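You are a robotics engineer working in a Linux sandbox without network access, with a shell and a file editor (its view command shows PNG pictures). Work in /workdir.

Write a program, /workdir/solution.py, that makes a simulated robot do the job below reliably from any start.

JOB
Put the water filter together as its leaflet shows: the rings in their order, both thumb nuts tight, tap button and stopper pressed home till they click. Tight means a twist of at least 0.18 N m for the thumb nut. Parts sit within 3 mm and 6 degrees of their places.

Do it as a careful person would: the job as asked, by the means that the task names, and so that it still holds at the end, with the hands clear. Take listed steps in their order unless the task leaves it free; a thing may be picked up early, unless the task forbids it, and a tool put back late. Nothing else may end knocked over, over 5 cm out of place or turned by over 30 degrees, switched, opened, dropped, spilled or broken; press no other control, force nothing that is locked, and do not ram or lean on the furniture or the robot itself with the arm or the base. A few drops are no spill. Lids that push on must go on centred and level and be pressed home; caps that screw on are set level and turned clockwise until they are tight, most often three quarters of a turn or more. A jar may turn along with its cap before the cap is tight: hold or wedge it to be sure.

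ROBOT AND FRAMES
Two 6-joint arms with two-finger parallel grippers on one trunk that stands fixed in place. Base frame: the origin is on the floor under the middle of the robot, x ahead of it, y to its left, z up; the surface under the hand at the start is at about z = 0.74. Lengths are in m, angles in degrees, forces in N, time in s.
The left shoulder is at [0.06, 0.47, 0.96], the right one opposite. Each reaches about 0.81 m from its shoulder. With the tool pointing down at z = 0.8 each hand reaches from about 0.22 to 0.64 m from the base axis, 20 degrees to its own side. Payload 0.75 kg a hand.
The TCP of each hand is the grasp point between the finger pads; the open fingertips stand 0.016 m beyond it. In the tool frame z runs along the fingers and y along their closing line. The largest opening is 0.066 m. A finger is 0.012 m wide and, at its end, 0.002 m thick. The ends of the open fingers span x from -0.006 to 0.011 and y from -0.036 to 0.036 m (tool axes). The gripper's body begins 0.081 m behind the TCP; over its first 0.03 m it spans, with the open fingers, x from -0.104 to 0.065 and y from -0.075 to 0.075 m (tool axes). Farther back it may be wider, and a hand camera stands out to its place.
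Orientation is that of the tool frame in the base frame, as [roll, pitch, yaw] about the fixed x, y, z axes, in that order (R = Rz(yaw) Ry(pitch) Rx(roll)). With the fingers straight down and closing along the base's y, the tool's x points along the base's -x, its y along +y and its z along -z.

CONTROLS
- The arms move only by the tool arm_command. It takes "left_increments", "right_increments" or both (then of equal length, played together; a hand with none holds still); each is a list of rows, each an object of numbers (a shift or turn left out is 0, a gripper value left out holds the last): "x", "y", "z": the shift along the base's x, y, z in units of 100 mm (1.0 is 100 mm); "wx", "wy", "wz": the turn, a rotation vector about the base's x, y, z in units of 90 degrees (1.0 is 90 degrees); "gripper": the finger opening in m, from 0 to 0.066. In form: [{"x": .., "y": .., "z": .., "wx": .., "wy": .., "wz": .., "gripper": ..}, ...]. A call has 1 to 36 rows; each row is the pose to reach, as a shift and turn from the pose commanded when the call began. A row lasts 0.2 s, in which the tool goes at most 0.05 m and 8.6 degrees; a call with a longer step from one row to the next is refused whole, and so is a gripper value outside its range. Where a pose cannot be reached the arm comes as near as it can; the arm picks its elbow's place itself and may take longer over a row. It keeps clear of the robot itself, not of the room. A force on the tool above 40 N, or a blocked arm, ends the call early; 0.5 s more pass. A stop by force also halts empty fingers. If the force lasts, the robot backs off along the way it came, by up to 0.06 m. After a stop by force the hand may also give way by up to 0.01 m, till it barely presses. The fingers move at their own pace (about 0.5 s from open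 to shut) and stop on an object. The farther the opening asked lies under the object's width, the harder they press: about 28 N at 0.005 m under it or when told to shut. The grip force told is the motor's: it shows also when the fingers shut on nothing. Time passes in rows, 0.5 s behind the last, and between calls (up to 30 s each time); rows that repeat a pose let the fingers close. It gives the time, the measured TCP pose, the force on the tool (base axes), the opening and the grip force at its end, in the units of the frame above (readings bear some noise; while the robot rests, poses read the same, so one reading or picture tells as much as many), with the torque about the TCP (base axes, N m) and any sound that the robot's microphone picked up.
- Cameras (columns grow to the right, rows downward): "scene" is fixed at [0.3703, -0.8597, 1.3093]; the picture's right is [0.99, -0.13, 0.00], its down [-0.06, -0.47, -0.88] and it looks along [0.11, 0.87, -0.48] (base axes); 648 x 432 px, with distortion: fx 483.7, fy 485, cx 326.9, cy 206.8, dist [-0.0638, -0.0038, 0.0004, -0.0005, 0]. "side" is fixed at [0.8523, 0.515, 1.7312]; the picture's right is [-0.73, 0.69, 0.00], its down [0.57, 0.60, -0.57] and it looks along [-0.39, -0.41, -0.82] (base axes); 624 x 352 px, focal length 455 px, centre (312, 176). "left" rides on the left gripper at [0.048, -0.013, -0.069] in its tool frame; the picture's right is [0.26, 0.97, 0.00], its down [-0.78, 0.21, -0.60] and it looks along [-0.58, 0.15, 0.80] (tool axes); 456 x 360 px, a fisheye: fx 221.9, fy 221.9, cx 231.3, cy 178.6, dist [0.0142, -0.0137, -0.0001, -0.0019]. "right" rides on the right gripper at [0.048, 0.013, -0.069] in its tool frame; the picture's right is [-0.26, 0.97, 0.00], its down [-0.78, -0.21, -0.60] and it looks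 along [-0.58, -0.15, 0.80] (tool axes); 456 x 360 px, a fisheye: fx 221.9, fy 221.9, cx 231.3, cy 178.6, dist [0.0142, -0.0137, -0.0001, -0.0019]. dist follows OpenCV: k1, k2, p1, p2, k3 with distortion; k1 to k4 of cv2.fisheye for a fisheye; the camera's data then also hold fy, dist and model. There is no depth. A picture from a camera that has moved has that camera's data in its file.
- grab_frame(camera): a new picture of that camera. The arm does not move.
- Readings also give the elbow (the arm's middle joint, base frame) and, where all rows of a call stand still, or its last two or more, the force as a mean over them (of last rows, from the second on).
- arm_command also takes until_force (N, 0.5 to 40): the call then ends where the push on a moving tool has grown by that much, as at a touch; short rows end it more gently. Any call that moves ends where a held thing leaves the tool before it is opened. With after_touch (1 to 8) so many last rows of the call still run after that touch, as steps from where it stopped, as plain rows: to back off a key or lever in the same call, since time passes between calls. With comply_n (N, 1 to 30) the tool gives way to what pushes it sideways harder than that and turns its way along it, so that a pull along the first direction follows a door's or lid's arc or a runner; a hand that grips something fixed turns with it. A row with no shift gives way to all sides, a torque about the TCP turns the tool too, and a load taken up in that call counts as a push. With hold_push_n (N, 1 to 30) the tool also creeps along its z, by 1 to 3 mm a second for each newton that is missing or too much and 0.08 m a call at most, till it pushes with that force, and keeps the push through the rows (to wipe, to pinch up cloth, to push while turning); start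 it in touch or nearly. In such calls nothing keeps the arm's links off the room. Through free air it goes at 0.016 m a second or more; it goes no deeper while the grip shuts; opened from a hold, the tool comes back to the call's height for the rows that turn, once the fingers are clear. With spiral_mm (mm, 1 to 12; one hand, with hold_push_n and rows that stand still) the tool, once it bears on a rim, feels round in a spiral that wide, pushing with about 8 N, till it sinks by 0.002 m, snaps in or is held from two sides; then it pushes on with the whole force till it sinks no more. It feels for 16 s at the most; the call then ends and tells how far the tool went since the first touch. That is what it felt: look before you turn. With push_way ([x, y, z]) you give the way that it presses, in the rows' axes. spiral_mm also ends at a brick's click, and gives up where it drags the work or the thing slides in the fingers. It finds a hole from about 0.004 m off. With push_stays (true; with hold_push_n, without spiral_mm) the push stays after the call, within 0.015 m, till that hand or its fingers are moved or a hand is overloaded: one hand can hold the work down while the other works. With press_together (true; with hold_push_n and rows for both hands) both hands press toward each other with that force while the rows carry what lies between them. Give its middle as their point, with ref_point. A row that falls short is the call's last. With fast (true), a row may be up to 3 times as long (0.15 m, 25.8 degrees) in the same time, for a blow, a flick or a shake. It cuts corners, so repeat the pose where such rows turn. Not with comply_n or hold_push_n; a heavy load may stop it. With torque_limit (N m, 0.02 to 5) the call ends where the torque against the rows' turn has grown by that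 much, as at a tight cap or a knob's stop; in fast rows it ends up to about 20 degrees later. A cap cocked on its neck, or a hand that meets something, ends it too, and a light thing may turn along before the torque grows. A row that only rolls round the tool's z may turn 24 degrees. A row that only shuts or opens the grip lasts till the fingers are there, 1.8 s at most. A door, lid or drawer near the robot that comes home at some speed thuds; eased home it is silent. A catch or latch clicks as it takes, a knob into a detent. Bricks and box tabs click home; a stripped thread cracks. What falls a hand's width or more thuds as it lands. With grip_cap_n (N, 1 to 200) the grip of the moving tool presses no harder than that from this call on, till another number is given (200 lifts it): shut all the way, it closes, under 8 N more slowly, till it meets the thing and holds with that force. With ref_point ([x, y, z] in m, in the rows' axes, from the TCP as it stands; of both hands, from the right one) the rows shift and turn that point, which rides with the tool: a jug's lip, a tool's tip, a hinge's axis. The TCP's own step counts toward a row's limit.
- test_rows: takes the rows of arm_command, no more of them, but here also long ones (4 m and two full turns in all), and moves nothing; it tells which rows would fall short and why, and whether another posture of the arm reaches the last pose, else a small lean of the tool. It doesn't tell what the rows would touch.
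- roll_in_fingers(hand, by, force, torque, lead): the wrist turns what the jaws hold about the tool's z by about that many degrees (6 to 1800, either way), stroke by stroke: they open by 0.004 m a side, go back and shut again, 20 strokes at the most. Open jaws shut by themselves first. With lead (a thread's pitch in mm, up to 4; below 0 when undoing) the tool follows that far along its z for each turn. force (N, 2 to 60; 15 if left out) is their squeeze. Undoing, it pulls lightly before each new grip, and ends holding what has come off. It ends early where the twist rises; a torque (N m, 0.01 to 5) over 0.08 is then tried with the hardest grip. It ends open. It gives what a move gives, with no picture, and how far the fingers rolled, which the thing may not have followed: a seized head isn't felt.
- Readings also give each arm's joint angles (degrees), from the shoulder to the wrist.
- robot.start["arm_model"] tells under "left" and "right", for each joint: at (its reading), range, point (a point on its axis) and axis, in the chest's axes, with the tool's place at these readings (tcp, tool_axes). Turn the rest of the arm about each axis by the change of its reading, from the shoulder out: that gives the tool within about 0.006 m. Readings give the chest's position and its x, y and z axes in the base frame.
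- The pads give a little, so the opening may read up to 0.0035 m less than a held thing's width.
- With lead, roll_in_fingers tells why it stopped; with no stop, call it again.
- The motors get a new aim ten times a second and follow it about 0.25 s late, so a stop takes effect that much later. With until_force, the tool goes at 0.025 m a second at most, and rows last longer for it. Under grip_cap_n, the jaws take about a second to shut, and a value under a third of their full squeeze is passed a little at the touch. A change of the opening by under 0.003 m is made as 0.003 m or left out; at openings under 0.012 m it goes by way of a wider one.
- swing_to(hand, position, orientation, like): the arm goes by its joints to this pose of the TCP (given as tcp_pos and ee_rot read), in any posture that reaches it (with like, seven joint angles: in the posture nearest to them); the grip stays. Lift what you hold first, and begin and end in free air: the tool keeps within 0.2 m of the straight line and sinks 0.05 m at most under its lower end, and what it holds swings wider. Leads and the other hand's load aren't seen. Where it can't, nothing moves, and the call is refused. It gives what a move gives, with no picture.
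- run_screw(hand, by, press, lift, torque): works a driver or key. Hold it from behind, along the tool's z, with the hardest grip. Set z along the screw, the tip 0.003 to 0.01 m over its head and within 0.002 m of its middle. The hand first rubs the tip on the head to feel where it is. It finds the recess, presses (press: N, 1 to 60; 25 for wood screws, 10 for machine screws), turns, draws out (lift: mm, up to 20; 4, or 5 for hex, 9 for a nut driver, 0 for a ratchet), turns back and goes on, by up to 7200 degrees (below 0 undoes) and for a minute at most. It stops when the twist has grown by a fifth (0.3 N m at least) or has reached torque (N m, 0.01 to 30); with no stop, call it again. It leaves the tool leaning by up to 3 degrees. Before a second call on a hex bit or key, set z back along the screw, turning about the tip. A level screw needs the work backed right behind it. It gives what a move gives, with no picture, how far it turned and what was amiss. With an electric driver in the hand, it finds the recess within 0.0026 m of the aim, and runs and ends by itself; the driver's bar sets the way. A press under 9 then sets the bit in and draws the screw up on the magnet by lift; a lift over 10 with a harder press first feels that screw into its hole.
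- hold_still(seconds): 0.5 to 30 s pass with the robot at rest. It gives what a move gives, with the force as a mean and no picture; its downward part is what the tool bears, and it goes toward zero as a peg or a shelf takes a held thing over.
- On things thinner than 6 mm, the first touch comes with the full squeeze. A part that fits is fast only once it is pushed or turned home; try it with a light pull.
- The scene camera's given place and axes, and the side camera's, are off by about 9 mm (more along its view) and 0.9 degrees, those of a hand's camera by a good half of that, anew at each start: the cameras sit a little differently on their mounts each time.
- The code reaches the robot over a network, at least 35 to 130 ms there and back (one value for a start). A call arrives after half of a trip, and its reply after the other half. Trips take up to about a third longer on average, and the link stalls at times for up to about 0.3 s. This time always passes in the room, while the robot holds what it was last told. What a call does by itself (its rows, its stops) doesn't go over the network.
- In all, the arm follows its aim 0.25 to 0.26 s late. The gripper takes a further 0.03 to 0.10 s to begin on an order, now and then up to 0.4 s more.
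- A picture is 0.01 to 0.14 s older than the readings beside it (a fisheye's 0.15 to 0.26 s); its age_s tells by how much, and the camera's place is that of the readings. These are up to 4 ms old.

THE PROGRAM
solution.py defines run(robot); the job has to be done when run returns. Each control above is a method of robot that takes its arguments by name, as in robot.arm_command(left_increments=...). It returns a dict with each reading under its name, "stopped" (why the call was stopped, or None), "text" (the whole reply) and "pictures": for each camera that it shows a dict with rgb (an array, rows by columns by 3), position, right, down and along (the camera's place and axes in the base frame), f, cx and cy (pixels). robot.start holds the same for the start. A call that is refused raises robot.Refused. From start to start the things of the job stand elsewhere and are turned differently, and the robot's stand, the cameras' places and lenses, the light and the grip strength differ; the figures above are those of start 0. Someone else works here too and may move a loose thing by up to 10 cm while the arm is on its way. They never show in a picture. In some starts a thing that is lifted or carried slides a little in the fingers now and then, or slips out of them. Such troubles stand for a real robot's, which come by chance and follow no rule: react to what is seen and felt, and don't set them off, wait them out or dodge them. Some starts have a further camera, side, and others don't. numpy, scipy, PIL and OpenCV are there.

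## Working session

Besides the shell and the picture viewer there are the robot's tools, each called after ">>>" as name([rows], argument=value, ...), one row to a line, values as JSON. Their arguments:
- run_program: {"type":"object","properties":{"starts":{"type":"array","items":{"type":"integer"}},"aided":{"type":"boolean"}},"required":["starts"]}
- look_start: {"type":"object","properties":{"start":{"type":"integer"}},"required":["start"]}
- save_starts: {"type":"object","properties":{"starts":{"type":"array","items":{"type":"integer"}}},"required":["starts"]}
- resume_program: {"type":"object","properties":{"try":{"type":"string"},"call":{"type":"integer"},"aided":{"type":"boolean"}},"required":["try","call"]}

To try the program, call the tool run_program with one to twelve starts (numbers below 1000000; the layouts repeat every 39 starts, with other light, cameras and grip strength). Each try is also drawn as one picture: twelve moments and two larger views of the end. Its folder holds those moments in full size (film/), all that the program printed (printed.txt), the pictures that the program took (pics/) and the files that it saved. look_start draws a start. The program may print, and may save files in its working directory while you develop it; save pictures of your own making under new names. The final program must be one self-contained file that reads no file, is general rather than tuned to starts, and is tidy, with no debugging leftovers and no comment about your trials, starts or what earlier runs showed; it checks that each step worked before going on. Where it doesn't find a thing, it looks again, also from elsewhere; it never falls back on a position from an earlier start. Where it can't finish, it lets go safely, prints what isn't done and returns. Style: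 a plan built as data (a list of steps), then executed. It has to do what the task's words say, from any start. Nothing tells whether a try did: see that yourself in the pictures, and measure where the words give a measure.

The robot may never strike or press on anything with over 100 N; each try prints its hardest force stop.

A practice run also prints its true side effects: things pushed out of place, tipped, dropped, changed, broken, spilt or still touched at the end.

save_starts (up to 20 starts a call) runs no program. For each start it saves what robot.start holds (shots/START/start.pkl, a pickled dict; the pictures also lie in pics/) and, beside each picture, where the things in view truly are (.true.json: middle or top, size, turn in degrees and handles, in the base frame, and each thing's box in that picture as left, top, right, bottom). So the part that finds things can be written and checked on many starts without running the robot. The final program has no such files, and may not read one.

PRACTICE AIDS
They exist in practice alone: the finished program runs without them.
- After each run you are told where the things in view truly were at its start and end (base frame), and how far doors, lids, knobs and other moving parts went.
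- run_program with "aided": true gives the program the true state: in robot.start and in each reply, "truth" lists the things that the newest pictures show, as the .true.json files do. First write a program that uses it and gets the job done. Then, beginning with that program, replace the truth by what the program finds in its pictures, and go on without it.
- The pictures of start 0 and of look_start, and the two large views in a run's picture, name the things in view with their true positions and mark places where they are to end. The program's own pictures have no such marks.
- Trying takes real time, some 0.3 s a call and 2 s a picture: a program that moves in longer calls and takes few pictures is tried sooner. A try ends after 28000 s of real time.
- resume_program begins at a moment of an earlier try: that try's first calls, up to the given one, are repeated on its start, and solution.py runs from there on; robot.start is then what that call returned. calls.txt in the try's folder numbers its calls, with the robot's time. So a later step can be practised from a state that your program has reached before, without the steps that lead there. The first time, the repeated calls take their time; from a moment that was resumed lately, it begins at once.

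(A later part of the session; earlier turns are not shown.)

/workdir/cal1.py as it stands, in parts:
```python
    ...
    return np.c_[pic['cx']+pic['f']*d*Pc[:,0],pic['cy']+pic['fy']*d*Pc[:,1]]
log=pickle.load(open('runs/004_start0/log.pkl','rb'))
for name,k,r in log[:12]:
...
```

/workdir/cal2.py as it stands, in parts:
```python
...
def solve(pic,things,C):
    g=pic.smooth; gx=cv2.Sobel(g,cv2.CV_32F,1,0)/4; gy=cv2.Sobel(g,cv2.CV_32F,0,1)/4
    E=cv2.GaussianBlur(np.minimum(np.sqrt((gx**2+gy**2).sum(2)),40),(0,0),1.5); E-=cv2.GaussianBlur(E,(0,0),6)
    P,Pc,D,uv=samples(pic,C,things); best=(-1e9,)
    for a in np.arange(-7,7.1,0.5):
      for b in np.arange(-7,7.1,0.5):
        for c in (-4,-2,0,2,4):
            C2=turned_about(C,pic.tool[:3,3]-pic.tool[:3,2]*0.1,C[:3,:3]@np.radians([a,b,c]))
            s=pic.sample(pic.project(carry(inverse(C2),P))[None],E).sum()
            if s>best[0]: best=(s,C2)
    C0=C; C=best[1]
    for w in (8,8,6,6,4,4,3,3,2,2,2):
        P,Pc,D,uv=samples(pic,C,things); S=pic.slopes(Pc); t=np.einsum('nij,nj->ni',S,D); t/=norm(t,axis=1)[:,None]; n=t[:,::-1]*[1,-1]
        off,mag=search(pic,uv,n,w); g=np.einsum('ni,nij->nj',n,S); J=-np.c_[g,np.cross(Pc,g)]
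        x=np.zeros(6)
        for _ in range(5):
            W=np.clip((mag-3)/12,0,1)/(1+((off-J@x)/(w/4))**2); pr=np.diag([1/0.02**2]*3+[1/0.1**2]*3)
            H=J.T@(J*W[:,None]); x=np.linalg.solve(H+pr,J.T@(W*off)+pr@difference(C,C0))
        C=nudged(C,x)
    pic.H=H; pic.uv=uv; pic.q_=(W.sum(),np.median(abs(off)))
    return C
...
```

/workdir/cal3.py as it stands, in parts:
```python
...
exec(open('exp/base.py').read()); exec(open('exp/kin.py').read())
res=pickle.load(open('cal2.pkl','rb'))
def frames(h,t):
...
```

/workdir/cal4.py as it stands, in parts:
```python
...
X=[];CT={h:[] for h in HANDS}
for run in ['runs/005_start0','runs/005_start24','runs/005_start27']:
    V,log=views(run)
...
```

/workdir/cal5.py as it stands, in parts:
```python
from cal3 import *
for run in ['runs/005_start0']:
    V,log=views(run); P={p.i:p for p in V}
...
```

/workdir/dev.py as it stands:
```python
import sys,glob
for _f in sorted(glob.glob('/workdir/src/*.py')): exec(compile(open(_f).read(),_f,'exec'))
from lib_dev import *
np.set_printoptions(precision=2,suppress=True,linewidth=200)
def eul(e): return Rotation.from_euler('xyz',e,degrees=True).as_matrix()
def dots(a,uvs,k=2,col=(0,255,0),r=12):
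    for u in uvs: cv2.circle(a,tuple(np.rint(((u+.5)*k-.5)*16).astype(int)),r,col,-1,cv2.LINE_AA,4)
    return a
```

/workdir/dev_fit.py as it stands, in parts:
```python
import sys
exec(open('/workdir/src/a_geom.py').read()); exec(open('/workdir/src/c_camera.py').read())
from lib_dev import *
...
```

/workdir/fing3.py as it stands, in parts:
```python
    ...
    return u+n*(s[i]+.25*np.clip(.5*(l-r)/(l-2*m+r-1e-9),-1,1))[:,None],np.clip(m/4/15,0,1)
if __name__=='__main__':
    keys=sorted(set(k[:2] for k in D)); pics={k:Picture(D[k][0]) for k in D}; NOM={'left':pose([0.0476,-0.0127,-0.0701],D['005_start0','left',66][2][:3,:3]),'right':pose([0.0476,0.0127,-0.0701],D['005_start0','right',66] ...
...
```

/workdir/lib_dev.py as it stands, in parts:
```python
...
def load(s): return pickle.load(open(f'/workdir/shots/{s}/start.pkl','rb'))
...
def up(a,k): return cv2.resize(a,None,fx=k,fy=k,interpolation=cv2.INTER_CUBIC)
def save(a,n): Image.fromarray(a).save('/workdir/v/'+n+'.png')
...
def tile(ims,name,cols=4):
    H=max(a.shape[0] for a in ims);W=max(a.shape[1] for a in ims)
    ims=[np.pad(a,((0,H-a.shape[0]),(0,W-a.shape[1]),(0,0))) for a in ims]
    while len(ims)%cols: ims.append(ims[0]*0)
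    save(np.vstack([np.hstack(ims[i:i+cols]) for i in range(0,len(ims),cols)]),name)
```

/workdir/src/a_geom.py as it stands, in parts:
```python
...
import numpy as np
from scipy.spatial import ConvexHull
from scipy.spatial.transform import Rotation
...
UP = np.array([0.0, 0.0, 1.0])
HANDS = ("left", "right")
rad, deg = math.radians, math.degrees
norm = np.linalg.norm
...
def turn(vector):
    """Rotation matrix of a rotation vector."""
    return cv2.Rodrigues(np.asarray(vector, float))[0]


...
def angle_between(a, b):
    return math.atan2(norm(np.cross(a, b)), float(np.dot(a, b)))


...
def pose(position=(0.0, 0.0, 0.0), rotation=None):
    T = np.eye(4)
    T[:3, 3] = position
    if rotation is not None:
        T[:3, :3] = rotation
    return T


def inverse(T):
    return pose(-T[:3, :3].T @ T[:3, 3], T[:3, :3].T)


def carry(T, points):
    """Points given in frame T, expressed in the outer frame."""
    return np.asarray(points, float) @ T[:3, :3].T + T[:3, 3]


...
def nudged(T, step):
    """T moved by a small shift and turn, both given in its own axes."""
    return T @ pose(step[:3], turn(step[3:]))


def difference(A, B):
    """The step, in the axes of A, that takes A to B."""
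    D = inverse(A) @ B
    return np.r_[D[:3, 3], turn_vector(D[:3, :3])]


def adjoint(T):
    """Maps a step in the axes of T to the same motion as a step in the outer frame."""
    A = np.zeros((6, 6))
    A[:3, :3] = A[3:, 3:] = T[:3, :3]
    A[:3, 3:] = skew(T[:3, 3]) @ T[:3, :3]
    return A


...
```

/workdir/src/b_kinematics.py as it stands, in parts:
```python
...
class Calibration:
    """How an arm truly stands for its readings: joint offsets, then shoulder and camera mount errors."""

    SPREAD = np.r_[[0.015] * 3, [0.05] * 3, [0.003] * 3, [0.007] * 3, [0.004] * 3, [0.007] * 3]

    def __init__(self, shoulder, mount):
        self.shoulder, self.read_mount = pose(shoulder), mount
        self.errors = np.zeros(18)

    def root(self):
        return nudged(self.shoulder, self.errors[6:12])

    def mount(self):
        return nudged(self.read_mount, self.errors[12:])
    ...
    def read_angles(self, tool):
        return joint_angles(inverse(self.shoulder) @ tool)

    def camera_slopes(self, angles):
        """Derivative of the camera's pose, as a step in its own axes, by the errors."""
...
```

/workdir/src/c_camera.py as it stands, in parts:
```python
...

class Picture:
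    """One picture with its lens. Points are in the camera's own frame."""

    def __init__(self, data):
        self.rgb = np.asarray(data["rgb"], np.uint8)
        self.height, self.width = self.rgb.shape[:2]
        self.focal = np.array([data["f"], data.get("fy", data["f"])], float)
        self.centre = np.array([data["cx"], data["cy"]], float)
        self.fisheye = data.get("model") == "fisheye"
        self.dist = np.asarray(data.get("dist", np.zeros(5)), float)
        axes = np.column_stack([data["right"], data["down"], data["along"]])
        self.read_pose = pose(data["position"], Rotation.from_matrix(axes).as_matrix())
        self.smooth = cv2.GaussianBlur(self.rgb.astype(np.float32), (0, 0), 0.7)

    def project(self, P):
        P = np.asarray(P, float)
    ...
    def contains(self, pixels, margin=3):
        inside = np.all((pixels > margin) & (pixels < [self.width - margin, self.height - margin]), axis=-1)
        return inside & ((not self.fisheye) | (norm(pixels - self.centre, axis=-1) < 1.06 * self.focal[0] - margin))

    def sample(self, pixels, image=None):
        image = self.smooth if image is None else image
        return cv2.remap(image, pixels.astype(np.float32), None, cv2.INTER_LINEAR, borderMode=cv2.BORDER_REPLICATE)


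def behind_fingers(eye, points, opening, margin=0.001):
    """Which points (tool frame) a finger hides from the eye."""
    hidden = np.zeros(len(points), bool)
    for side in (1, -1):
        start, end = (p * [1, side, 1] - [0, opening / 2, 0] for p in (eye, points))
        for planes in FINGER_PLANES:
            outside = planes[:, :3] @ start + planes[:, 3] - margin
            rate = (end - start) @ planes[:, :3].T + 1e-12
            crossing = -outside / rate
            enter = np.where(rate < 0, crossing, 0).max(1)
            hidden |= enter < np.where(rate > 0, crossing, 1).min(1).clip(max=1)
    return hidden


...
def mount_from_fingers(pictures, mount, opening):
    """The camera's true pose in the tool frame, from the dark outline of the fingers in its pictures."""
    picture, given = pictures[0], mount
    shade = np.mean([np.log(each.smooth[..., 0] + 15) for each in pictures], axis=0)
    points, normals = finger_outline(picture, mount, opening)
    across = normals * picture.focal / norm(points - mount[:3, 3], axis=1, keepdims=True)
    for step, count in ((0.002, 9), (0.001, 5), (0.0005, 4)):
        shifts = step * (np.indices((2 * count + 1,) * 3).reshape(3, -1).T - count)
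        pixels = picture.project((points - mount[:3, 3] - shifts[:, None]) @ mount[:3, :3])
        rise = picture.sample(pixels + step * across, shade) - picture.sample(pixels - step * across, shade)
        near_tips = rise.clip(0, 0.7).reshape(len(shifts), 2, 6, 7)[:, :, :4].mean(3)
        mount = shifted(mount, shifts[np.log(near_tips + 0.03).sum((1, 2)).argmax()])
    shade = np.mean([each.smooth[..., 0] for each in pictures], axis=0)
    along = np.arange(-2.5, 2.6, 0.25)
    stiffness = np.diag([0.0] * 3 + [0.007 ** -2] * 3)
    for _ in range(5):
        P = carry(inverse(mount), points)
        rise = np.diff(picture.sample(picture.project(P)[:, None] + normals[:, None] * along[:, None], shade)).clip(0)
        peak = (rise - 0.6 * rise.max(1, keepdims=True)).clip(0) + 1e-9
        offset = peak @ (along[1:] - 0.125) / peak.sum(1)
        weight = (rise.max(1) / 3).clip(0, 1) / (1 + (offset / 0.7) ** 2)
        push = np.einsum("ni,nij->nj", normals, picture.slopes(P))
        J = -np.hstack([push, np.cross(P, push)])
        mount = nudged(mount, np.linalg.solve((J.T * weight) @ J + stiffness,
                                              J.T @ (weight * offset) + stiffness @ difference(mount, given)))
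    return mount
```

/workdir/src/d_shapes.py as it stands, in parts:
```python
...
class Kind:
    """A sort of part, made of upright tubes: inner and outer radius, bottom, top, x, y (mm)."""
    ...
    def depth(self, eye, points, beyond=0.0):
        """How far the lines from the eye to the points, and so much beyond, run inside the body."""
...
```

```bash
cd /workdir && cat > src/e_fitting.py <<'EOF'
# ---------------------------------------------------------------- fitting shapes to pictures

FLAT = np.array([0.02, 0.02, 3e-4, 0.002, 0.002, 1e-4])
LOOSE = np.array([0.02, 0.02, 0.02, 0.3, 0.3, 1e-4])
FIXED = np.full(6, 1e-5)


@dataclass(eq=False)
class Thing:
    """A part, with its pose in the room (in the tool frame while held) and how sure that is, in its own axes."""
    kind: Kind
    pose: np.ndarray
    spread: np.ndarray = field(default_factory=FLAT.copy)
    holder: Calibration = None

    @property
    def place(self):
        return self.pose[:3, 3]

    @property
    def axis(self):
        return self.pose[:3, 2]


@dataclass(eq=False)
class View:
    """A picture, where it was taken from, and the error found in that."""
    picture: Picture
    calibration: Calibration = None
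    angles: np.ndarray = None
    opening: float = 0.0
    slack: float = 1.0
    error: np.ndarray = field(default_factory=lambda: np.zeros(6))

    def camera(self):
        arm = self.calibration
        return nudged(arm.tool(self.angles) @ arm.mount() if arm else self.picture.read_pose, self.error)

    def tool(self):
        return self.camera() @ inverse(self.calibration.mount())

    def stiffness(self):
        """Inverse covariance of the camera's error: mostly play in the arm's joints."""
        spread = np.diag(np.r_[[5e-4] * 3, [0.001] * 3] ** 2)
        if self.calibration:
            play = self.calibration.camera_slopes(self.angles)[:, :6] * np.r_[[0.0015] * 3, [0.003] * 3]
            spread = spread + play @ play.T
        return np.linalg.inv(spread * self.slack ** 2)

    def locate(self, thing, camera):
        """The thing's pose in the camera's frame."""
        return inverse(thing.holder.mount() if thing.holder else camera) @ thing.pose

    def sees(self, points, others, camera):
        """Which points (camera frame) lie in the picture, clear of the fingers and of other things."""
        seen = self.picture.contains(self.picture.project(points))
        if self.calibration and seen.any():
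            mount = self.calibration.mount()
            seen &= ~behind_fingers(mount[:3, 3], carry(mount, points), self.opening)
        ways = points / norm(points, axis=1, keepdims=True)
        for other in others if seen.any() else ():
            if other.holder in (None, self.calibration):
                T = self.locate(other, camera)
                reach = BASE_EXTENT if other.kind is BASE else other.kind.extent
                if (norm(T[:3, 3]) ** 2 - (ways @ T[:3, 3]) ** 2).min() < reach ** 2:
                    seen &= other.kind.depth(inverse(T)[:3, 3], carry(inverse(T), points)) < 5e-4
        return seen


@dataclass
class Edges:
    """Points on a thing's edges as one view should show them."""
    pixels: np.ndarray
    normals: np.ndarray
    slopes: np.ndarray
    share: np.ndarray
    outline: np.ndarray
    points: np.ndarray


def expected_edges(view, thing, others=()):
    camera, picture = view.camera(), view.picture
    T = view.locate(thing, camera)
    if thing.holder not in (None, view.calibration) or angle_between(T[:3, 3], UP) > 1.1 + thing.kind.extent / norm(T[:3, 3]):
        return None
    eye = inverse(T)[:3, 3]
    rows = thing.kind.edges(eye)
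    if len(rows):
        rows = rows[view.sees(carry(T, rows[:, :3]), [other for other in others if other is not thing], camera)]
    if len(rows) < 6:
        return None
    points, outward = rows[:, :3], rows[:, 6:9]
    seen = carry(T, points)
    slopes = picture.slopes(seen) @ T[:3, :3]
    tangents = np.einsum("nij,nj->ni", slopes, rows[:, 3:6])
    stretch = norm(tangents, axis=1) + 1e-9
    normals = tangents[:, ::-1] * [1, -1] / stretch[:, None]
    normals *= np.where(np.einsum("ni,nij,nj->n", normals, slopes, outward) < 0, -1, 1)[:, None]
    push = np.einsum("ni,nij->nj", normals, slopes)
    return Edges(picture.project(seen), normals, np.hstack([push, np.cross(points, push)]),
                 (stretch * rows[:, 9] / 4).clip(max=1), thing.kind.depth(eye, points + 3e-4 * outward, 1.0) < 1e-5, points)


def contrast(change):
    """Strength of a change in colour; hue counts for more than brightness."""
    grey = change.mean(-1)
    return np.sqrt(0.5 * grey ** 2 + 1.5 * ((change - grey[..., None]) ** 2).sum(-1))


def nearest_edges(picture, edges, reach, colour=None):
    """Offset to the likeliest edge across each expected point, and how much it counts."""
    along = np.arange(-reach - 1, reach + 1.01, 0.5)
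    line = edges.pixels[:, None] + edges.normals[:, None] * along[:, None]
    sideways = (edges.normals[:, ::-1] * [1, -1])[:, None]
    profile = sum(picture.sample(line + step * sideways) for step in (-1, 0, 1)) / 3
    strength, along = contrast(profile[:, 2:] - profile[:, :-2]), along[1:-1]
    before, peak, after = strength[:, :-2], strength[:, 1:-1], strength[:, 2:]
    merit = np.sqrt(peak) * np.exp(-0.5 * (along[1:-1] / reach) ** 2) * ((peak >= before) & (peak > after))
    if colour:
        inside, outside = (picture.sample(line[:, 2:-2] + step * edges.normals[:, None], picture.likeness(colour))
                           for step in (-2, 2))
        merit *= np.where(edges.outline[:, None], 0.3 + (inside - outside).clip(0), 0.3 + inside)
    best = np.arange(len(merit)), merit.argmax(1)
    before, peak, after = before[best], peak[best], after[best]
    offset = along[1:-1][best[1]] + 0.25 * ((before - after) / (before - 2 * peak + after - 1e-9)).clip(-2, 2)
    return offset, ((peak - 2.5) / 8).clip(0, 1) * (merit[best] > 0) * edges.share


def adjust(views, things, reaches=(5, 3, 2, 2), others=(), calibrations=()):
    """Moves things, cameras and the given calibrations till the things' edges lie on those in the pictures."""
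    blocks = list(views) + list(things) + list(calibrations)
    ends = np.cumsum([18 if isinstance(block, Calibration) else 6 for block in blocks])
    slots = {id(block): np.arange(start, end) for block, start, end in zip(blocks, np.r_[0, ends], ends)}
    expected = [thing.pose for thing in things]
    prior = block_diag(*[view.stiffness() for view in views], *[np.diag(thing.spread ** -2.0) for thing in things],
                       *[np.diag(arm.spread ** -2.0) for arm in calibrations])
    for reach in reaches:
        pull = prior @ np.concatenate([-view.error for view in views]
                                      + [difference(thing.pose, start) for thing, start in zip(things, expected)]
                                      + [arm.expected - arm.errors for arm in calibrations])
        terms = []
        for view in views:
            camera = view.camera()
            moves, index = np.eye(6), slots[id(view)]
            if view.calibration in calibrations:
                moves = np.hstack([moves, view.calibration.camera_slopes(view.angles)])
                index = np.r_[index, slots[id(view.calibration)]]
            for thing in things:
                edges = expected_edges(view, thing, [*things, *others])
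                if edges:
                    seen_from = 0 * moves if thing.holder else -adjoint(inverse(view.locate(thing, camera))) @ moves
                    terms.append((np.r_[slots[id(thing)], index], edges.slopes @ np.hstack([np.eye(6), seen_from]),
                                  edges.outline, *nearest_edges(view.picture, edges, reach, thing.kind.colour)))
        step = np.zeros(ends[-1])
        for scale in (reach, reach / 2, max(reach / 4, 0.6)):
            H, b = prior.copy(), pull.copy()
            for index, J, outline, offset, weight in terms:
                weight = weight / (1 + ((offset - J @ step[index]) / scale) ** 2)
                # An outline may look a little too wide or narrow all round, through blur and glare.
                widen = weight * outline
                weighted = J.T * weight - np.outer(J.T @ widen, widen) / (widen.sum() + 0.25 ** -2)
                H[np.ix_(index, index)] += weighted @ J
                b[index] += weighted @ offset
            step = np.linalg.solve(H, b)
        for view in views:
            view.error = view.error + step[slots[id(view)]]
        for thing in things:
            thing.pose = nudged(thing.pose, step[slots[id(thing)]])
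        for arm in calibrations:
            arm.errors = arm.errors + step[slots[id(arm)]]


def agreement(views, thing, others=()):
    """The share of a thing's expected edges that the views show, and how many points were expected."""
    found = total = 0.0
    for view in views:
        edges = expected_edges(view, thing, others)
        if edges:
            offset, weight = nearest_edges(view.picture, edges, 2, thing.kind.colour)
            found += weight @ np.exp(-offset ** 2)
            total += edges.share.sum()
    return found / max(total, 1.0), total


EOF
python - <<'EOF'
import re
s=open('/workdir/src/a_geom.py').read()
s=s.replace("from scipy.spatial import ConvexHull","from scipy.linalg import block_diag\nfrom scipy.spatial import ConvexHull")
open('/workdir/src/a_geom.py','w').write(s)
s=open('/workdir/src/b_kinematics.py').read()
s=s.replace("""    SPREAD = np.r_[[0.015] * 3, [0.05] * 3, [0.003] * 3, [0.007] * 3, [0.004] * 3, [0.007] * 3]

""","").replace("""        self.errors = np.zeros(18)
""","""        self.errors, self.expected = np.zeros(18), np.zeros(18)
        self.spread = np.repeat([0.015, 0.05, 0.003, 0.007, 4e-4, 0.002], 3)
""")
open('/workdir/src/b_kinematics.py','w').write(s)
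s=open('/workdir/src/e_fitting.py').read()
s=s.replace("""                reach = BASE_EXTENT if other.kind is BASE else other.kind.extent
""","").replace("< reach ** 2:","< other.kind.extent ** 2:")
open('/workdir/src/e_fitting.py','w').write(s)
s=open('/workdir/src/c_camera.py').read()
s=s.replace("""

def behind_fingers""","""
    def likeness(self, colour):
        \"\"\"For each pixel, from 0 to 1, how much it looks like a part of this colour.\"\"\"
        if colour not in self.likenesses:
            self.likenesses[colour] = COLOURS[colour](*np.moveaxis(self.smooth + 8, -1, 0)).clip(0, 1).astype(np.float32)
        return self.likenesses[colour]


def behind_fingers""").replace("(0, 0), 0.7)\n","(0, 0), 0.7)\n        self.likenesses = {}\n").replace("""

class Picture:""","""
COLOURS = {
    "blue": lambda r, g, b: ((b - r) / b - 0.05) / 0.2,
    "red": lambda r, g, b: ((r - np.maximum(g, b)) / r - 0.45) / 0.15,
    "pink": lambda r, g, b: np.minimum(((r - g) / r - 0.05) / 0.1, ((b - g) / r + 0.12) / 0.08),
    "yellow": lambda r, g, b: ((g - b - 1.2 * (r - g).clip(0)) / g - 0.15) / 0.15,
    "black": lambda r, g, b: np.minimum((150 - r) / 40, (0.35 - abs(r - b) / r) / 0.1),
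}


class Picture:""")
open('/workdir/src/c_camera.py','w').write(s)
EOF
cat >> dev.py <<'EOF'
from scipy.optimize import least_squares
KIND={k.name:k for k in KINDS}; KIND['filter base']=BASE
def true_thing(o):
    k=KIND[o['name']]; c=np.array(o['centre'])
    if k is BASE:
        y=rad(o['yaw']); return Thing(k,pose([c[0]-0.0195*math.sin(y),c[1]+0.0195*math.cos(y),BOARD],turn([0,0,y-math.pi/2])),np.array([1e-3,1e-3,1e-5,1e-5,1e-5,0.01]))
    if o['tilt']==0:
        z=min((TABLE,BOARD),key=lambda z:abs(z-o['foot_top_z'][0])); c[2]=z-k.bottom if abs(z-o['foot_top_z'][0])<0.002 else c[2]
        return Thing(k,pose(c),np.array([3e-4,3e-4,1e-4,1e-4,1e-4,1e-4]))
def log_views(run,cals=None):
    log=pickle.load(open(run+'/log.pkl','rb')); st=log[0][2]; out=[]; last=st
    cals=cals or {h:Calibration([0.06,0.47 if h=='left' else -0.47,0.96],inverse(pose(st[h+'_tcp_pos'],eul(st[h+'_ee_rot'])))@Picture(st['pictures'][h]).read_pose) for h in HANDS}
    for i,(name,k,r) in enumerate(log):
        if 'left_tcp_pos' in r: last=r
        if name=='grab_frame' and k['camera'] in HANDS:
            h=k['camera']; v=View(Picture(r['pictures'][h]),cals[h],cals[h].read_angles(pose(last[h+'_tcp_pos'],eul(last[h+'_ee_rot']))),last[h+'_opening']); v.i=i; v.h=h; v.truth=r.get('truth'); out.append(v)
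    return out,cals,log
def overlay(v,things,k=2,others=(),gam=1):
    a=up((255*(v.picture.rgb/255.)**gam).astype(np.uint8),k)
    for t in things:
        e=expected_edges(v,t,list(things)+list(others))
        if e: dots(a,e.pixels[e.outline],k,r=10+2*k); dots(a,e.pixels[~e.outline],k,(255,0,255),r=10+2*k)
    return a
EOF
cat > shp1.py <<'EOF'
from dev import *
import time
res=pickle.load(open('cal2.pkl','rb')); out={}
for run in ('runs/005_start0','runs/005_start27','runs/005_start24'):
    V,cals,log=log_views(run)
    for h,c in cals.items():
        vs=[v for v in V if v.h==h]; M=mount_from_fingers([v.picture for v in vs if v.opening>0.06],c.read_mount,0.0658); c.expected[12:]=difference(c.read_mount,M)
        rs={r['i']:r['C'] for r in res if r['run']==run and r['n'][0]>230 and r['n'][1]<0.56}
        def f(x):
            c.errors=x; return np.r_[np.concatenate([difference(v.camera(),rs[v.i])/np.repeat([0.002,0.006],3) for v in vs if v.i in rs]),(x-c.expected)/c.spread]
        c.errors=least_squares(f,c.expected.copy(),loss='cauchy',f_scale=3,x_scale=c.spread).x
    things=[t for t in map(true_thing,log[0][2]['truth']) if t]; small=[t for t in things if t.kind in (SEAT,MINERAL,CARBON,SAND,NUT)]
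    t0=time.time(); adjust(V,small,(6,4,3,2),things,list(cals.values())); print('time',time.time()-t0)
    for h,c in cals.items(): print(run,h,np.degrees(c.errors[:6]),c.errors[6:9]*1e3,np.degrees(c.errors[9:12]),(c.errors-c.expected)[12:15]*1e3,np.degrees((c.errors-c.expected)[15:]),'view err',np.std([v.error for v in V if v.h==h],0)*np.repeat([1e3,57],3))
    print([round(agreement(V,t,things)[0],2) for t in things])
    out[run]=(cals,{v.i:v.error for v in V})
pickle.dump(out,open('shp1.pkl','wb'))
V,cals,log=log_views('runs/004_start0',out['runs/005_start0'][0]); things=[t for t in map(true_thing,log[0][2]['truth']) if t]
adjust(V,[t for t in things if t.kind in (SEAT,MINERAL,CARBON,SAND,NUT)],(6,4,3,2),things)
tile([overlay(V[i],things) for i in (1,3,6,7)],'a',2)
EOF
python shp1.py
```

```text
time 2.426316022872925
runs/005_start0 left [-0.12  0.24  0.18  0.59  0.26 -2.14] [ 1.73 -0.18  0.22] [ 0.05 -0.3  -0.03] [0.2  0.01 0.  ] [ 0.1  -0.13 -0.12] view err [0.13 0.13 0.12 0.03 0.04 0.03]
runs/005_start0 right [ 1.11  0.33 -0.06 -4.18 -1.04  4.08] [-3.74  3.2  -0.96] [-0.27 -0.44  0.24] [ 0.19 -0.1   0.01] [-0.11 -0.01 -0.02] view err [0.14 0.11 0.13 0.03 0.04 0.04]
[np.float64(0.34), np.float64(0.73), np.float64(0.45), np.float64(0.8), np.float64(0.57), np.float64(0.76), np.float64(0.91), np.float64(0.82), np.float64(0.87), np.float64(0.88), np.float64(0.53), np.float64(0.73), np.float64(0.56), np.float64(0.69), np.float64(0.65)]
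time 2.5034427642822266
runs/005_start27 left [ 1.22  0.01 -0.16 -4.57  0.35 -2.34] [-0.39  3.67 -0.06] [-0.19 -0.14  0.26] [ 0.22 -0.06 -0.08] [0.17 0.06 0.01] view err [0.08 0.09 0.12 0.03 0.04 0.03]
runs/005_start27 right [-0.3  -0.56 -0.13  1.52 -0.64  2.3 ] [-2.71 -1.43 -1.01] [ 0.04  0.46 -0.06] [ 0.08 -0.16 -0.15] [0.12 0.05 0.03] view err [0.1  0.09 0.09 0.03 0.03 0.04]
[np.float64(0.35), np.float64(0.74), np.float64(0.89), np.float64(0.39), np.float64(0.67), np.float64(0.51), np.float64(0.8), np.float64(0.84), np.float64(0.77), np.float64(0.86), np.float64(0.85), np.float64(0.53), np.float64(0.71), np.float64(0.55), np.float64(0.69), np.float64(0.65)]
time 2.73750376701355
runs/005_start24 left [-0.44  0.54 -0.07  2.04  0.37 -0.32] [-0.18 -1.69  0.47] [ 0.14 -0.46 -0.1 ] [ 0.12 -0.05 -0.07] [0.03 0.04 0.01] view err [0.11 0.1  0.18 0.02 0.03 0.02]
runs/005_start24 right [ 0.38  0.08 -0.24 -1.46  1.63 -1.1 ] [ 3.97  1.43 -0.3 ] [-0.14 -0.02  0.08] [ 0.13  0.02 -0.02] [-0.06  0.   -0.01] view err [0.09 0.09 0.11 0.03 0.03 0.03]
[np.float64(0.28), np.float64(0.83), np.float64(0.87), np.float64(0.47), np.float64(0.85), np.float64(0.48), np.float64(0.78), np.float64(0.78), np.float64(0.8), np.float64(0.69), np.float64(0.45), np.float64(0.62), np.float64(0.64), np.float64(0.7), np.float64(0.66)]
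```

View /workdir/v/a.png

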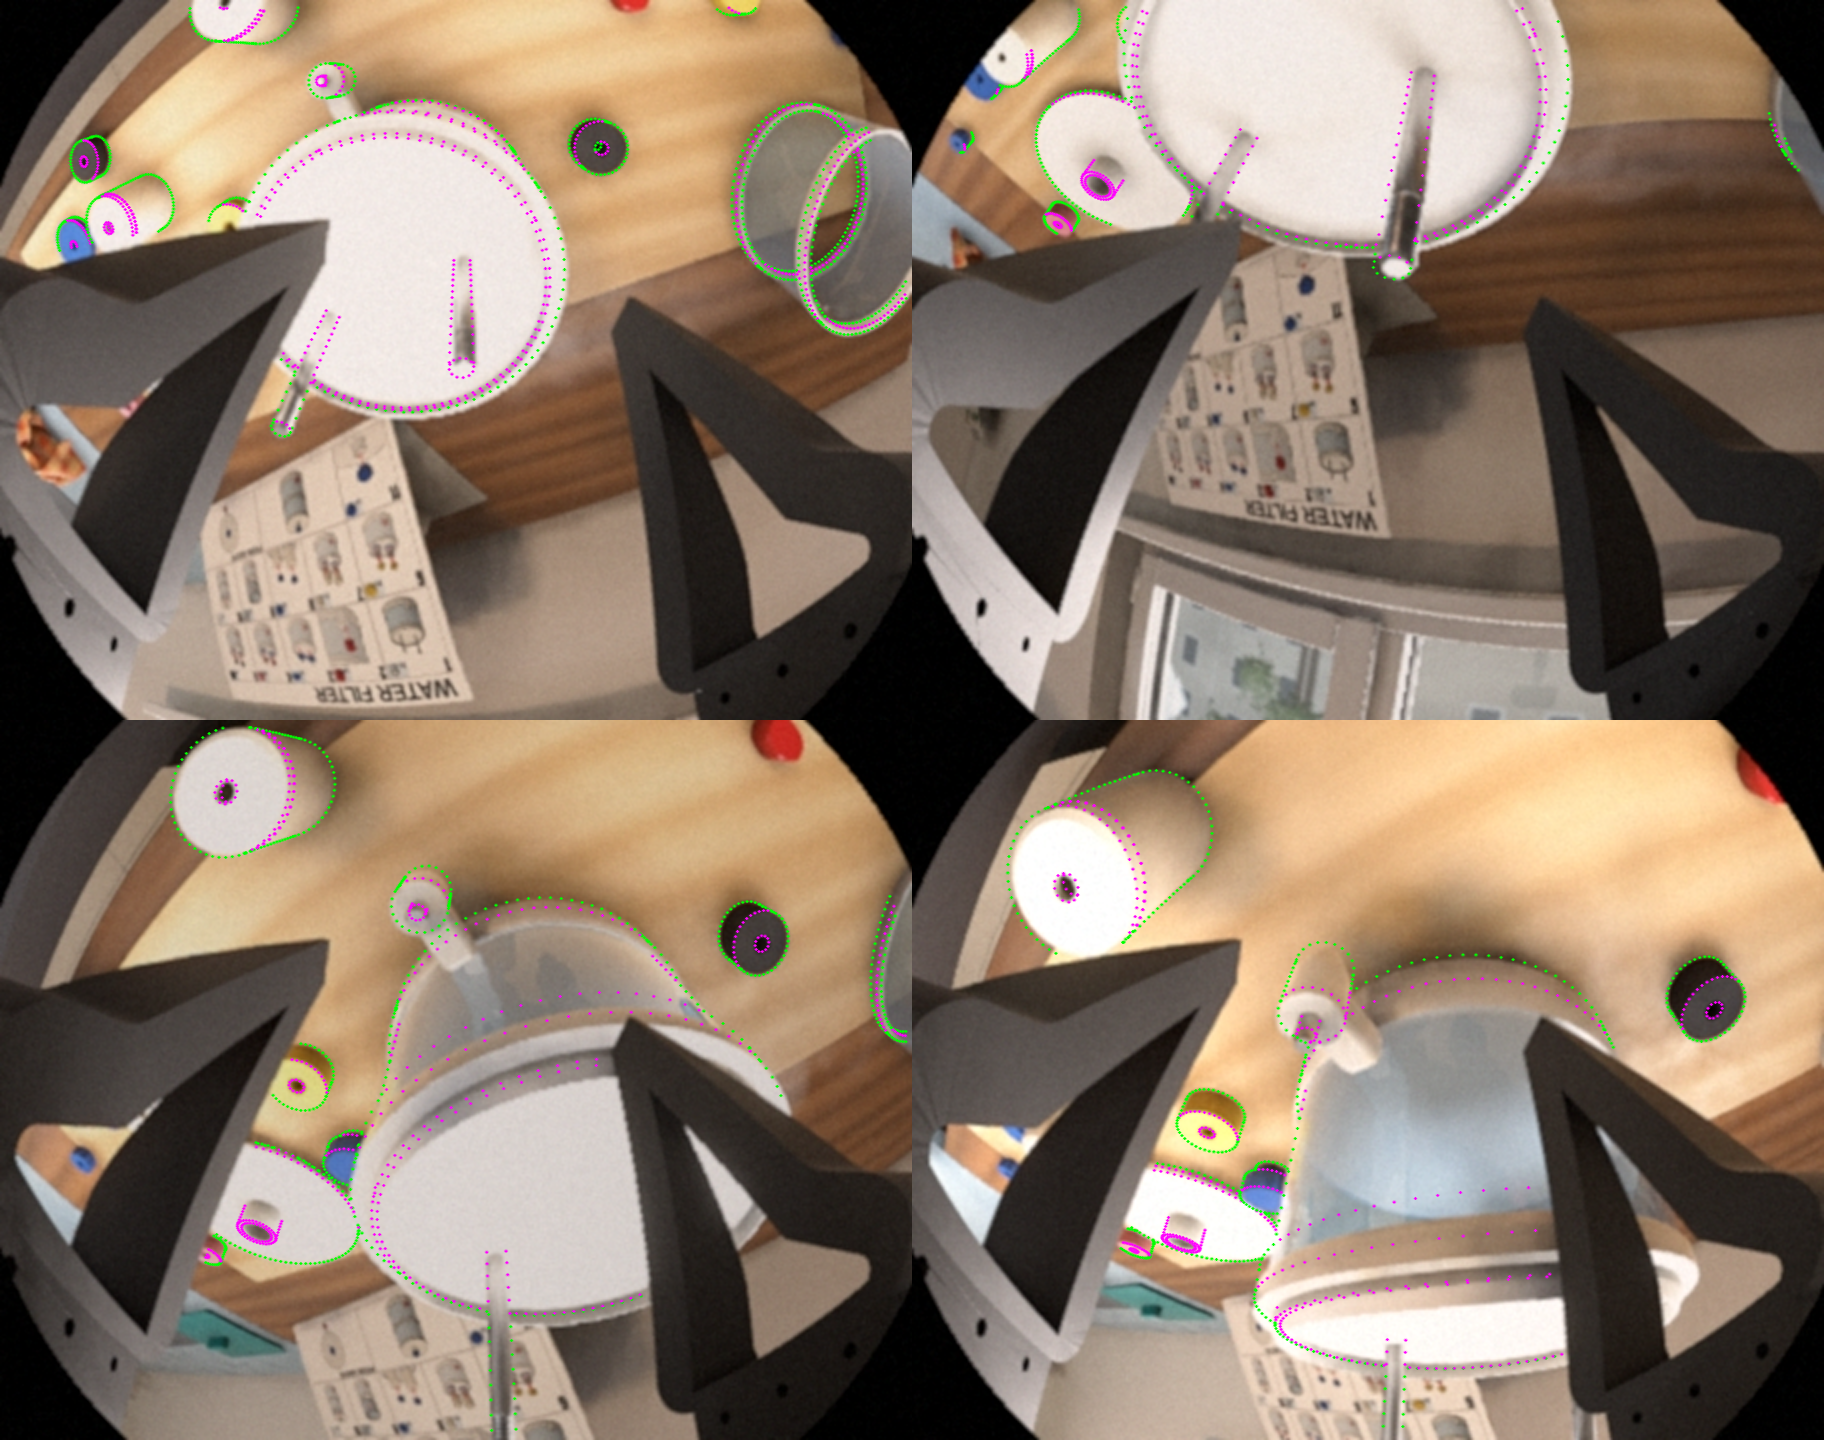

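```bash
cd /workdir
cat > shp2.py <<'EOF'
from dev import *
C=pickle.load(open('shp1.pkl','rb'))
def data(run,cal):
    V,cals,log=log_views(run,C[cal][0]); things=[t for t in map(true_thing,log[0][2]['truth']) if t]
    for v in V: v.slack=0.4
    adjust(V,[t for t in things if t.kind in (SEAT,MINERAL,CARBON,SAND,NUT)],(4,3,2),things); return V,things
def accumulate(V,T,rs,zs,maxd=0.4,others=(),n=72):
    R,Z=np.meshgrid(rs,zs); S=np.zeros((2,)+R.shape); N=np.zeros((2,)+R.shape)
    for v in V:
        cam=v.camera(); A=inverse(cam)@T; eye=inverse(A)[:3,3]; d=norm(eye-[0,0,zs.mean()])
        if d>maxd: continue
        g=v.picture.smooth; gx=cv2.Sobel(g,cv2.CV_32F,1,0)/4; gy=cv2.Sobel(g,cv2.CV_32F,0,1)/4
        for a in np.arange(n)*2*np.pi/n:
            s=np.array([math.cos(a),math.sin(a),0]); P=R[...,None]*s+Z[...,None]*UP; Pc=carry(A,P)
            ok=v.sees(Pc[::6,::6].reshape(-1,3),others,cam).reshape(Pc[::6,::6].shape[:2])
            if not ok.any(): continue
            ok=np.repeat(np.repeat(ok,6,0),6,1)[:R.shape[0],:R.shape[1]]
            u=v.picture.project(Pc); t=v.picture.project(Pc+1e-4*(A[:3,:3]@np.cross(UP,s)))-u; t/=norm(t,axis=2,keepdims=True)+1e-12
            c=contrast(v.picture.sample(u,gx)*t[...,1:]-v.picture.sample(u,gy)*t[...,:1]); k=int(s@eye<R.mean()); w=(0.15/d)**2
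            S[k]+=w*ok*np.sqrt(np.minimum(c,40)); N[k]+=w*ok
    return np.sum(S,0)/(np.sum(N,0)+1e-9)
def show(S,rs,zs,k):
    a=((S-S.min())/(S.max()-S.min()))**1.5*255; a=cv2.applyColorMap(up(a.astype(np.uint8)[::-1].copy(),k),cv2.COLORMAP_INFERNO)[...,::-1].copy()
    dr=(rs[1]-rs[0])*1e3; dz=(zs[1]-zs[0])*1e3
    for r in range(0,130,5):
        x=int(((r-rs[0]*1e3)/dr+.5)*k)
        if 0<=x<a.shape[1]: a[::6,x]=(0,255,255); cv2.putText(a,str(r),(x,12),0,0.4,(255,255,255),1)
    for z in range(-60,230,5):
        y=int(((zs[-1]*1e3-z)/dz+.5)*k)
        if 0<=y<a.shape[0]: a[y,::6]=(0,255,255); cv2.putText(a,str(z),(0,y),0,0.4,(255,255,255),1)
    return a
ar=lambda a,b,s=0.25:np.arange(a,b,s)*1e-3
if __name__=='__main__':
    V,things=data('runs/004_start0','runs/005_start0'); V2,_=data('runs/005_start0','runs/005_start0'); V+=V2
    get=lambda k,i=0:[t for t in things if t.kind is k][i]
    b=get(BASE).pose; ims=[]
    for T,rs,zs,md in ((b,ar(70,95),ar(110,150),0.3),(b,ar(70,95),ar(-5,45),0.35),(b@pose([0,0.038,0]),ar(0,10),ar(190,225),0.2),(b@pose([0.116,0,0]),ar(0,20),ar(25,85),0.22),(get(TANK).pose,ar(72,92),ar(30,60),0.35),(get(TANK).pose,ar(72,92),ar(-58,-30),0.35)):
        ims.append(show(accumulate(V,T,rs,zs,md,n=36),rs,zs,3))
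    H=max(a.shape[0] for a in ims); save(np.hstack([np.pad(a,((0,H-len(a)),(0,6),(0,0))) for a in ims]),'a')
EOF
time python shp2.py
```

```text
real	0m15.456s
user	0m15.104s
sys	0m0.498s
```

View /workdir/v/a.png

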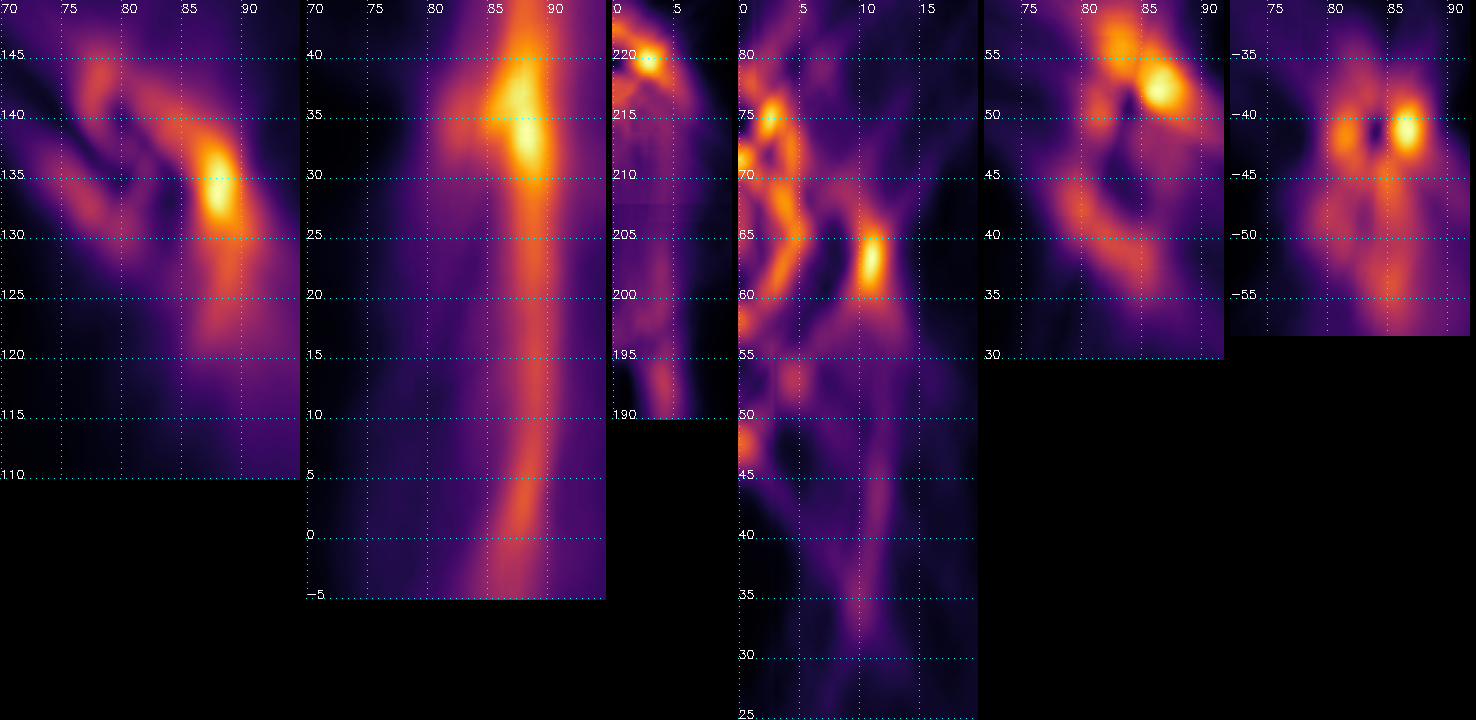

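```bash
cd /workdir && cat > shp3.py <<'EOF'
from shp2 import *
def fit(sets,build,p,colour=None,reaches=(3,3,2,2,1.5,1.5,1.5),maxd=0.33,free=True):
    "sets: list of (views, thing, others)"
    names=list(p); p0=dict(p)
    for reach in reaches:
        K=Kind('x',colour,build(p)); dT=[(Kind('x',colour,build({**p,n:p[n]+1})).tubes-K.tubes) for n in names]
        n=len(names)+6*len(sets); H=np.zeros((n,n)); b=np.zeros(n); cnt=np.zeros(len(names))
        for si,(V,t,others) in enumerate(sets):
            t.kind=K; idx=np.r_[np.arange(len(names)),len(names)+6*si+np.arange(6)]; H[idx[-6:],idx[-6:]]+=t.spread**-2.
            for v in V:
                d=norm(v.locate(t,v.camera())[:3,3]+0)
                if d>maxd: continue
                e=expected_edges(v,t,others)
                if not e: continue
                off,w=nearest_edges(v.picture,e,reach,colour); w=w/(1+(off/(reach/3))**2); P=e.points; g=e.slopes[:,:3]; Jt=np.zeros((len(P),len(K.tubes),6)); done=np.zeros(len(P),bool)
                for i,(ri,ro,lo,hi,x,y) in enumerate(K.tubes):
                    q=P[:,:2]-[x,y]; r=norm(q,axis=1); gr=(g[:,:2]*q).sum(1)/r; zin=(P[:,2]>lo-1e-7)&(P[:,2]<hi+1e-7)&~done
                    a=zin&(abs(r-ri)<1e-7); c=zin&(abs(r-ro)<1e-7); m=a|c; done|=m
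                    Jt[:,i]=np.c_[a*gr,c*gr,m*(abs(P[:,2]-lo)<1e-7)*g[:,2],m*(abs(P[:,2]-hi)<1e-7)*g[:,2],m*g[:,0],m*g[:,1]]
                J=np.c_[np.array([(Jt*d_).sum((1,2)) for d_ in dT]).T,e.slopes]
                H[np.ix_(idx,idx)]+=(J.T*w)@J; b[idx]+=J.T@(w*off)
        H[np.arange(len(names)),np.arange(len(names))]+=1/2**2
        x=np.linalg.solve(H,b); sd=np.sqrt(np.diag(np.linalg.inv(H)))
        for i,nm in enumerate(names): p[nm]+=x[i]
        for si,(V,t,others) in enumerate(sets): t.pose=nudged(t.pose,x[len(names)+6*si:][:6])
    K=Kind('x',colour,build(p))
    for V,t,o in sets: t.kind=K
    print(' '.join('%s=%.2f(%.2f)'%(n,p[n],s) for n,s in zip(names,sd)),'| agree',[round(float(agreement(V,t,o)[0]),2) for V,t,o in sets])
if __name__=='__main__':
    V,th=data('runs/004_start0','runs/005_start0'); V+=data('runs/005_start0','runs/005_start0')[0]; V2,th2=data('runs/005_start27','runs/005_start27')
    S=lambda k:[(v,t,ts) for v,ts in ((V,th),(V2,th2)) for t in ts if t.kind is k]
    sb=S(BASE)
    fit(sb,lambda p:[(0,p['rf'],0,p['zf']),(0,p['rg'],p['zf'],p['z1']),(0,p['r1'],p['z1'],p['z2']),(p['li'],p['lo'],p['z2'],p['z3']),(0,p['rr'],p['z2'],p['z4'],p['rx'],p['ry']),(0,p['rr'],p['z2'],p['z4'],p['rx'],-p['ry']),(0,p['rt'],p['z4'],p['z5'],p['rx'],p['ry']),(0,p['rt'],p['z4'],p['z5'],p['rx'],-p['ry']),(0,p['tr'],p['t0'],p['t1'],p['tx']),(0,p['sr'],p['t1'],p['t2'],p['tx'])],
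      dict(rf=88,zf=35,rg=85,z1=122,r1=88,z2=134,li=77.5,lo=80.5,z3=143,rr=3.8,z4=197,rt=3.9,z5=218.5,rx=0,ry=38,tr=11,t0=35,t1=63,tx=116,sr=3,t2=75),maxd=0.4)
    for _,t,_ in sb: print(t.place*1e3,deg(math.atan2(t.pose[1,0],t.pose[0,0])))
    fit(S(TANK),lambda p:[(p['i'],p['o'],-52.5,p['a']),(p['i2'],p['o2'],p['b'],p['c'])],dict(i=81.5,o=86,a=-41,i2=81.5,o2=86,b=41,c=52.5),maxd=0.4)
    fit(S(LID),lambda p:[(0,79,-17,p['a']),(0,p['r'],p['a'],p['b']),(p['i'],p['o'],p['b'],p['c'])],dict(a=-9,r=88,b=-5,i=14,o=18,c=17))
    fit(S(CANDLE),lambda p:[(p['i'],p['o'],p['a'],p['b'])],dict(i=4.5,o=27,a=-31,b=31))
    for k in (SEAT,MINERAL,CARBON,SAND,NUT):
        t=k.tubes[0]*1e3; fit(S(k),lambda p:[(p['i'],p['o'],p['a'],p['b'])],dict(i=t[0],o=t[1],a=t[2],b=t[3]),k.colour,maxd=0.25)
    fit(S(STOPPER),lambda p:[(0,p['i'],-12.5,p['a']),(0,p['o'],p['a'],p['b'])],dict(i=13,o=19.3,a=-1.5,b=12.5),'blue',maxd=0.25)
    tile([overlay(V[i],th,3)[y:y+660,x:x+900] for i,x,y in ((3,250,0),(7,400,400),(6,400,100),(15,300,150))],'a',2)
EOF
time python shp3.py
```

```text
rf=87.47(0.04) zf=37.79(0.15) rg=84.95(0.08) z1=124.38(0.10) r1=88.21(0.02) z2=133.55(0.05) li=78.55(0.03) lo=78.70(0.03) z3=142.89(0.04) rr=3.77(0.03) z4=199.23(0.11) rt=3.66(0.04) z5=219.41(0.10) rx=0.26(0.04) ry=39.02(0.03) tr=11.01(0.06) t0=39.06(0.53) t1=62.35(0.19) tx=116.23(0.08) sr=3.42(0.11) t2=74.88(0.34) | agree [0.59, 0.56]
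[437.11  95.1  751.99] 177.22369560200696
[415.23  64.28 752.03] 178.87541805286438
i=81.61(0.05) o=86.66(0.05) a=-42.46(0.11) i2=82.09(0.04) o2=86.58(0.04) b=39.26(0.10) c=51.35(0.09) | agree [0.65, 0.65]
a=-4.95(0.16) r=88.17(0.04) b=-4.89(0.14) i=14.31(0.09) o=18.44(0.07) c=16.88(0.18) | agree [0.59, 0.62]
i=3.66(0.13) o=26.34(0.04) a=-31.84(0.33) b=29.15(0.14) | agree [0.76, 0.73, 0.76, 0.74]
i=5.47(0.20) o=28.02(0.06) a=-3.58(0.43) b=4.33(0.23) | agree [0.77, 0.78, 0.76, 0.81]
i=5.79(0.37) o=19.97(0.16) a=-8.89(0.63) b=9.01(0.40) | agree [0.88, 0.87, 0.82]
i=5.26(0.33) o=19.67(0.11) a=-8.55(0.34) b=8.90(0.23) | agree [0.84, 0.79, 0.69, 0.8]
i=5.69(0.11) o=20.00(0.05) a=-8.85(0.21) b=8.96(0.13) | agree [0.85, 0.86, 0.84, 0.82]
i=3.84(0.11) o=14.27(0.10) a=-3.41(0.77) b=8.13(0.43) | agree [0.71, 0.8, 0.68, 0.8]
i=10.64(0.73) o=18.72(0.16) a=-2.68(0.65) b=11.60(0.48) | agree [0.74, 0.76]
real	0m15.547s
user	0m14.891s
sys	0m0.628s
```

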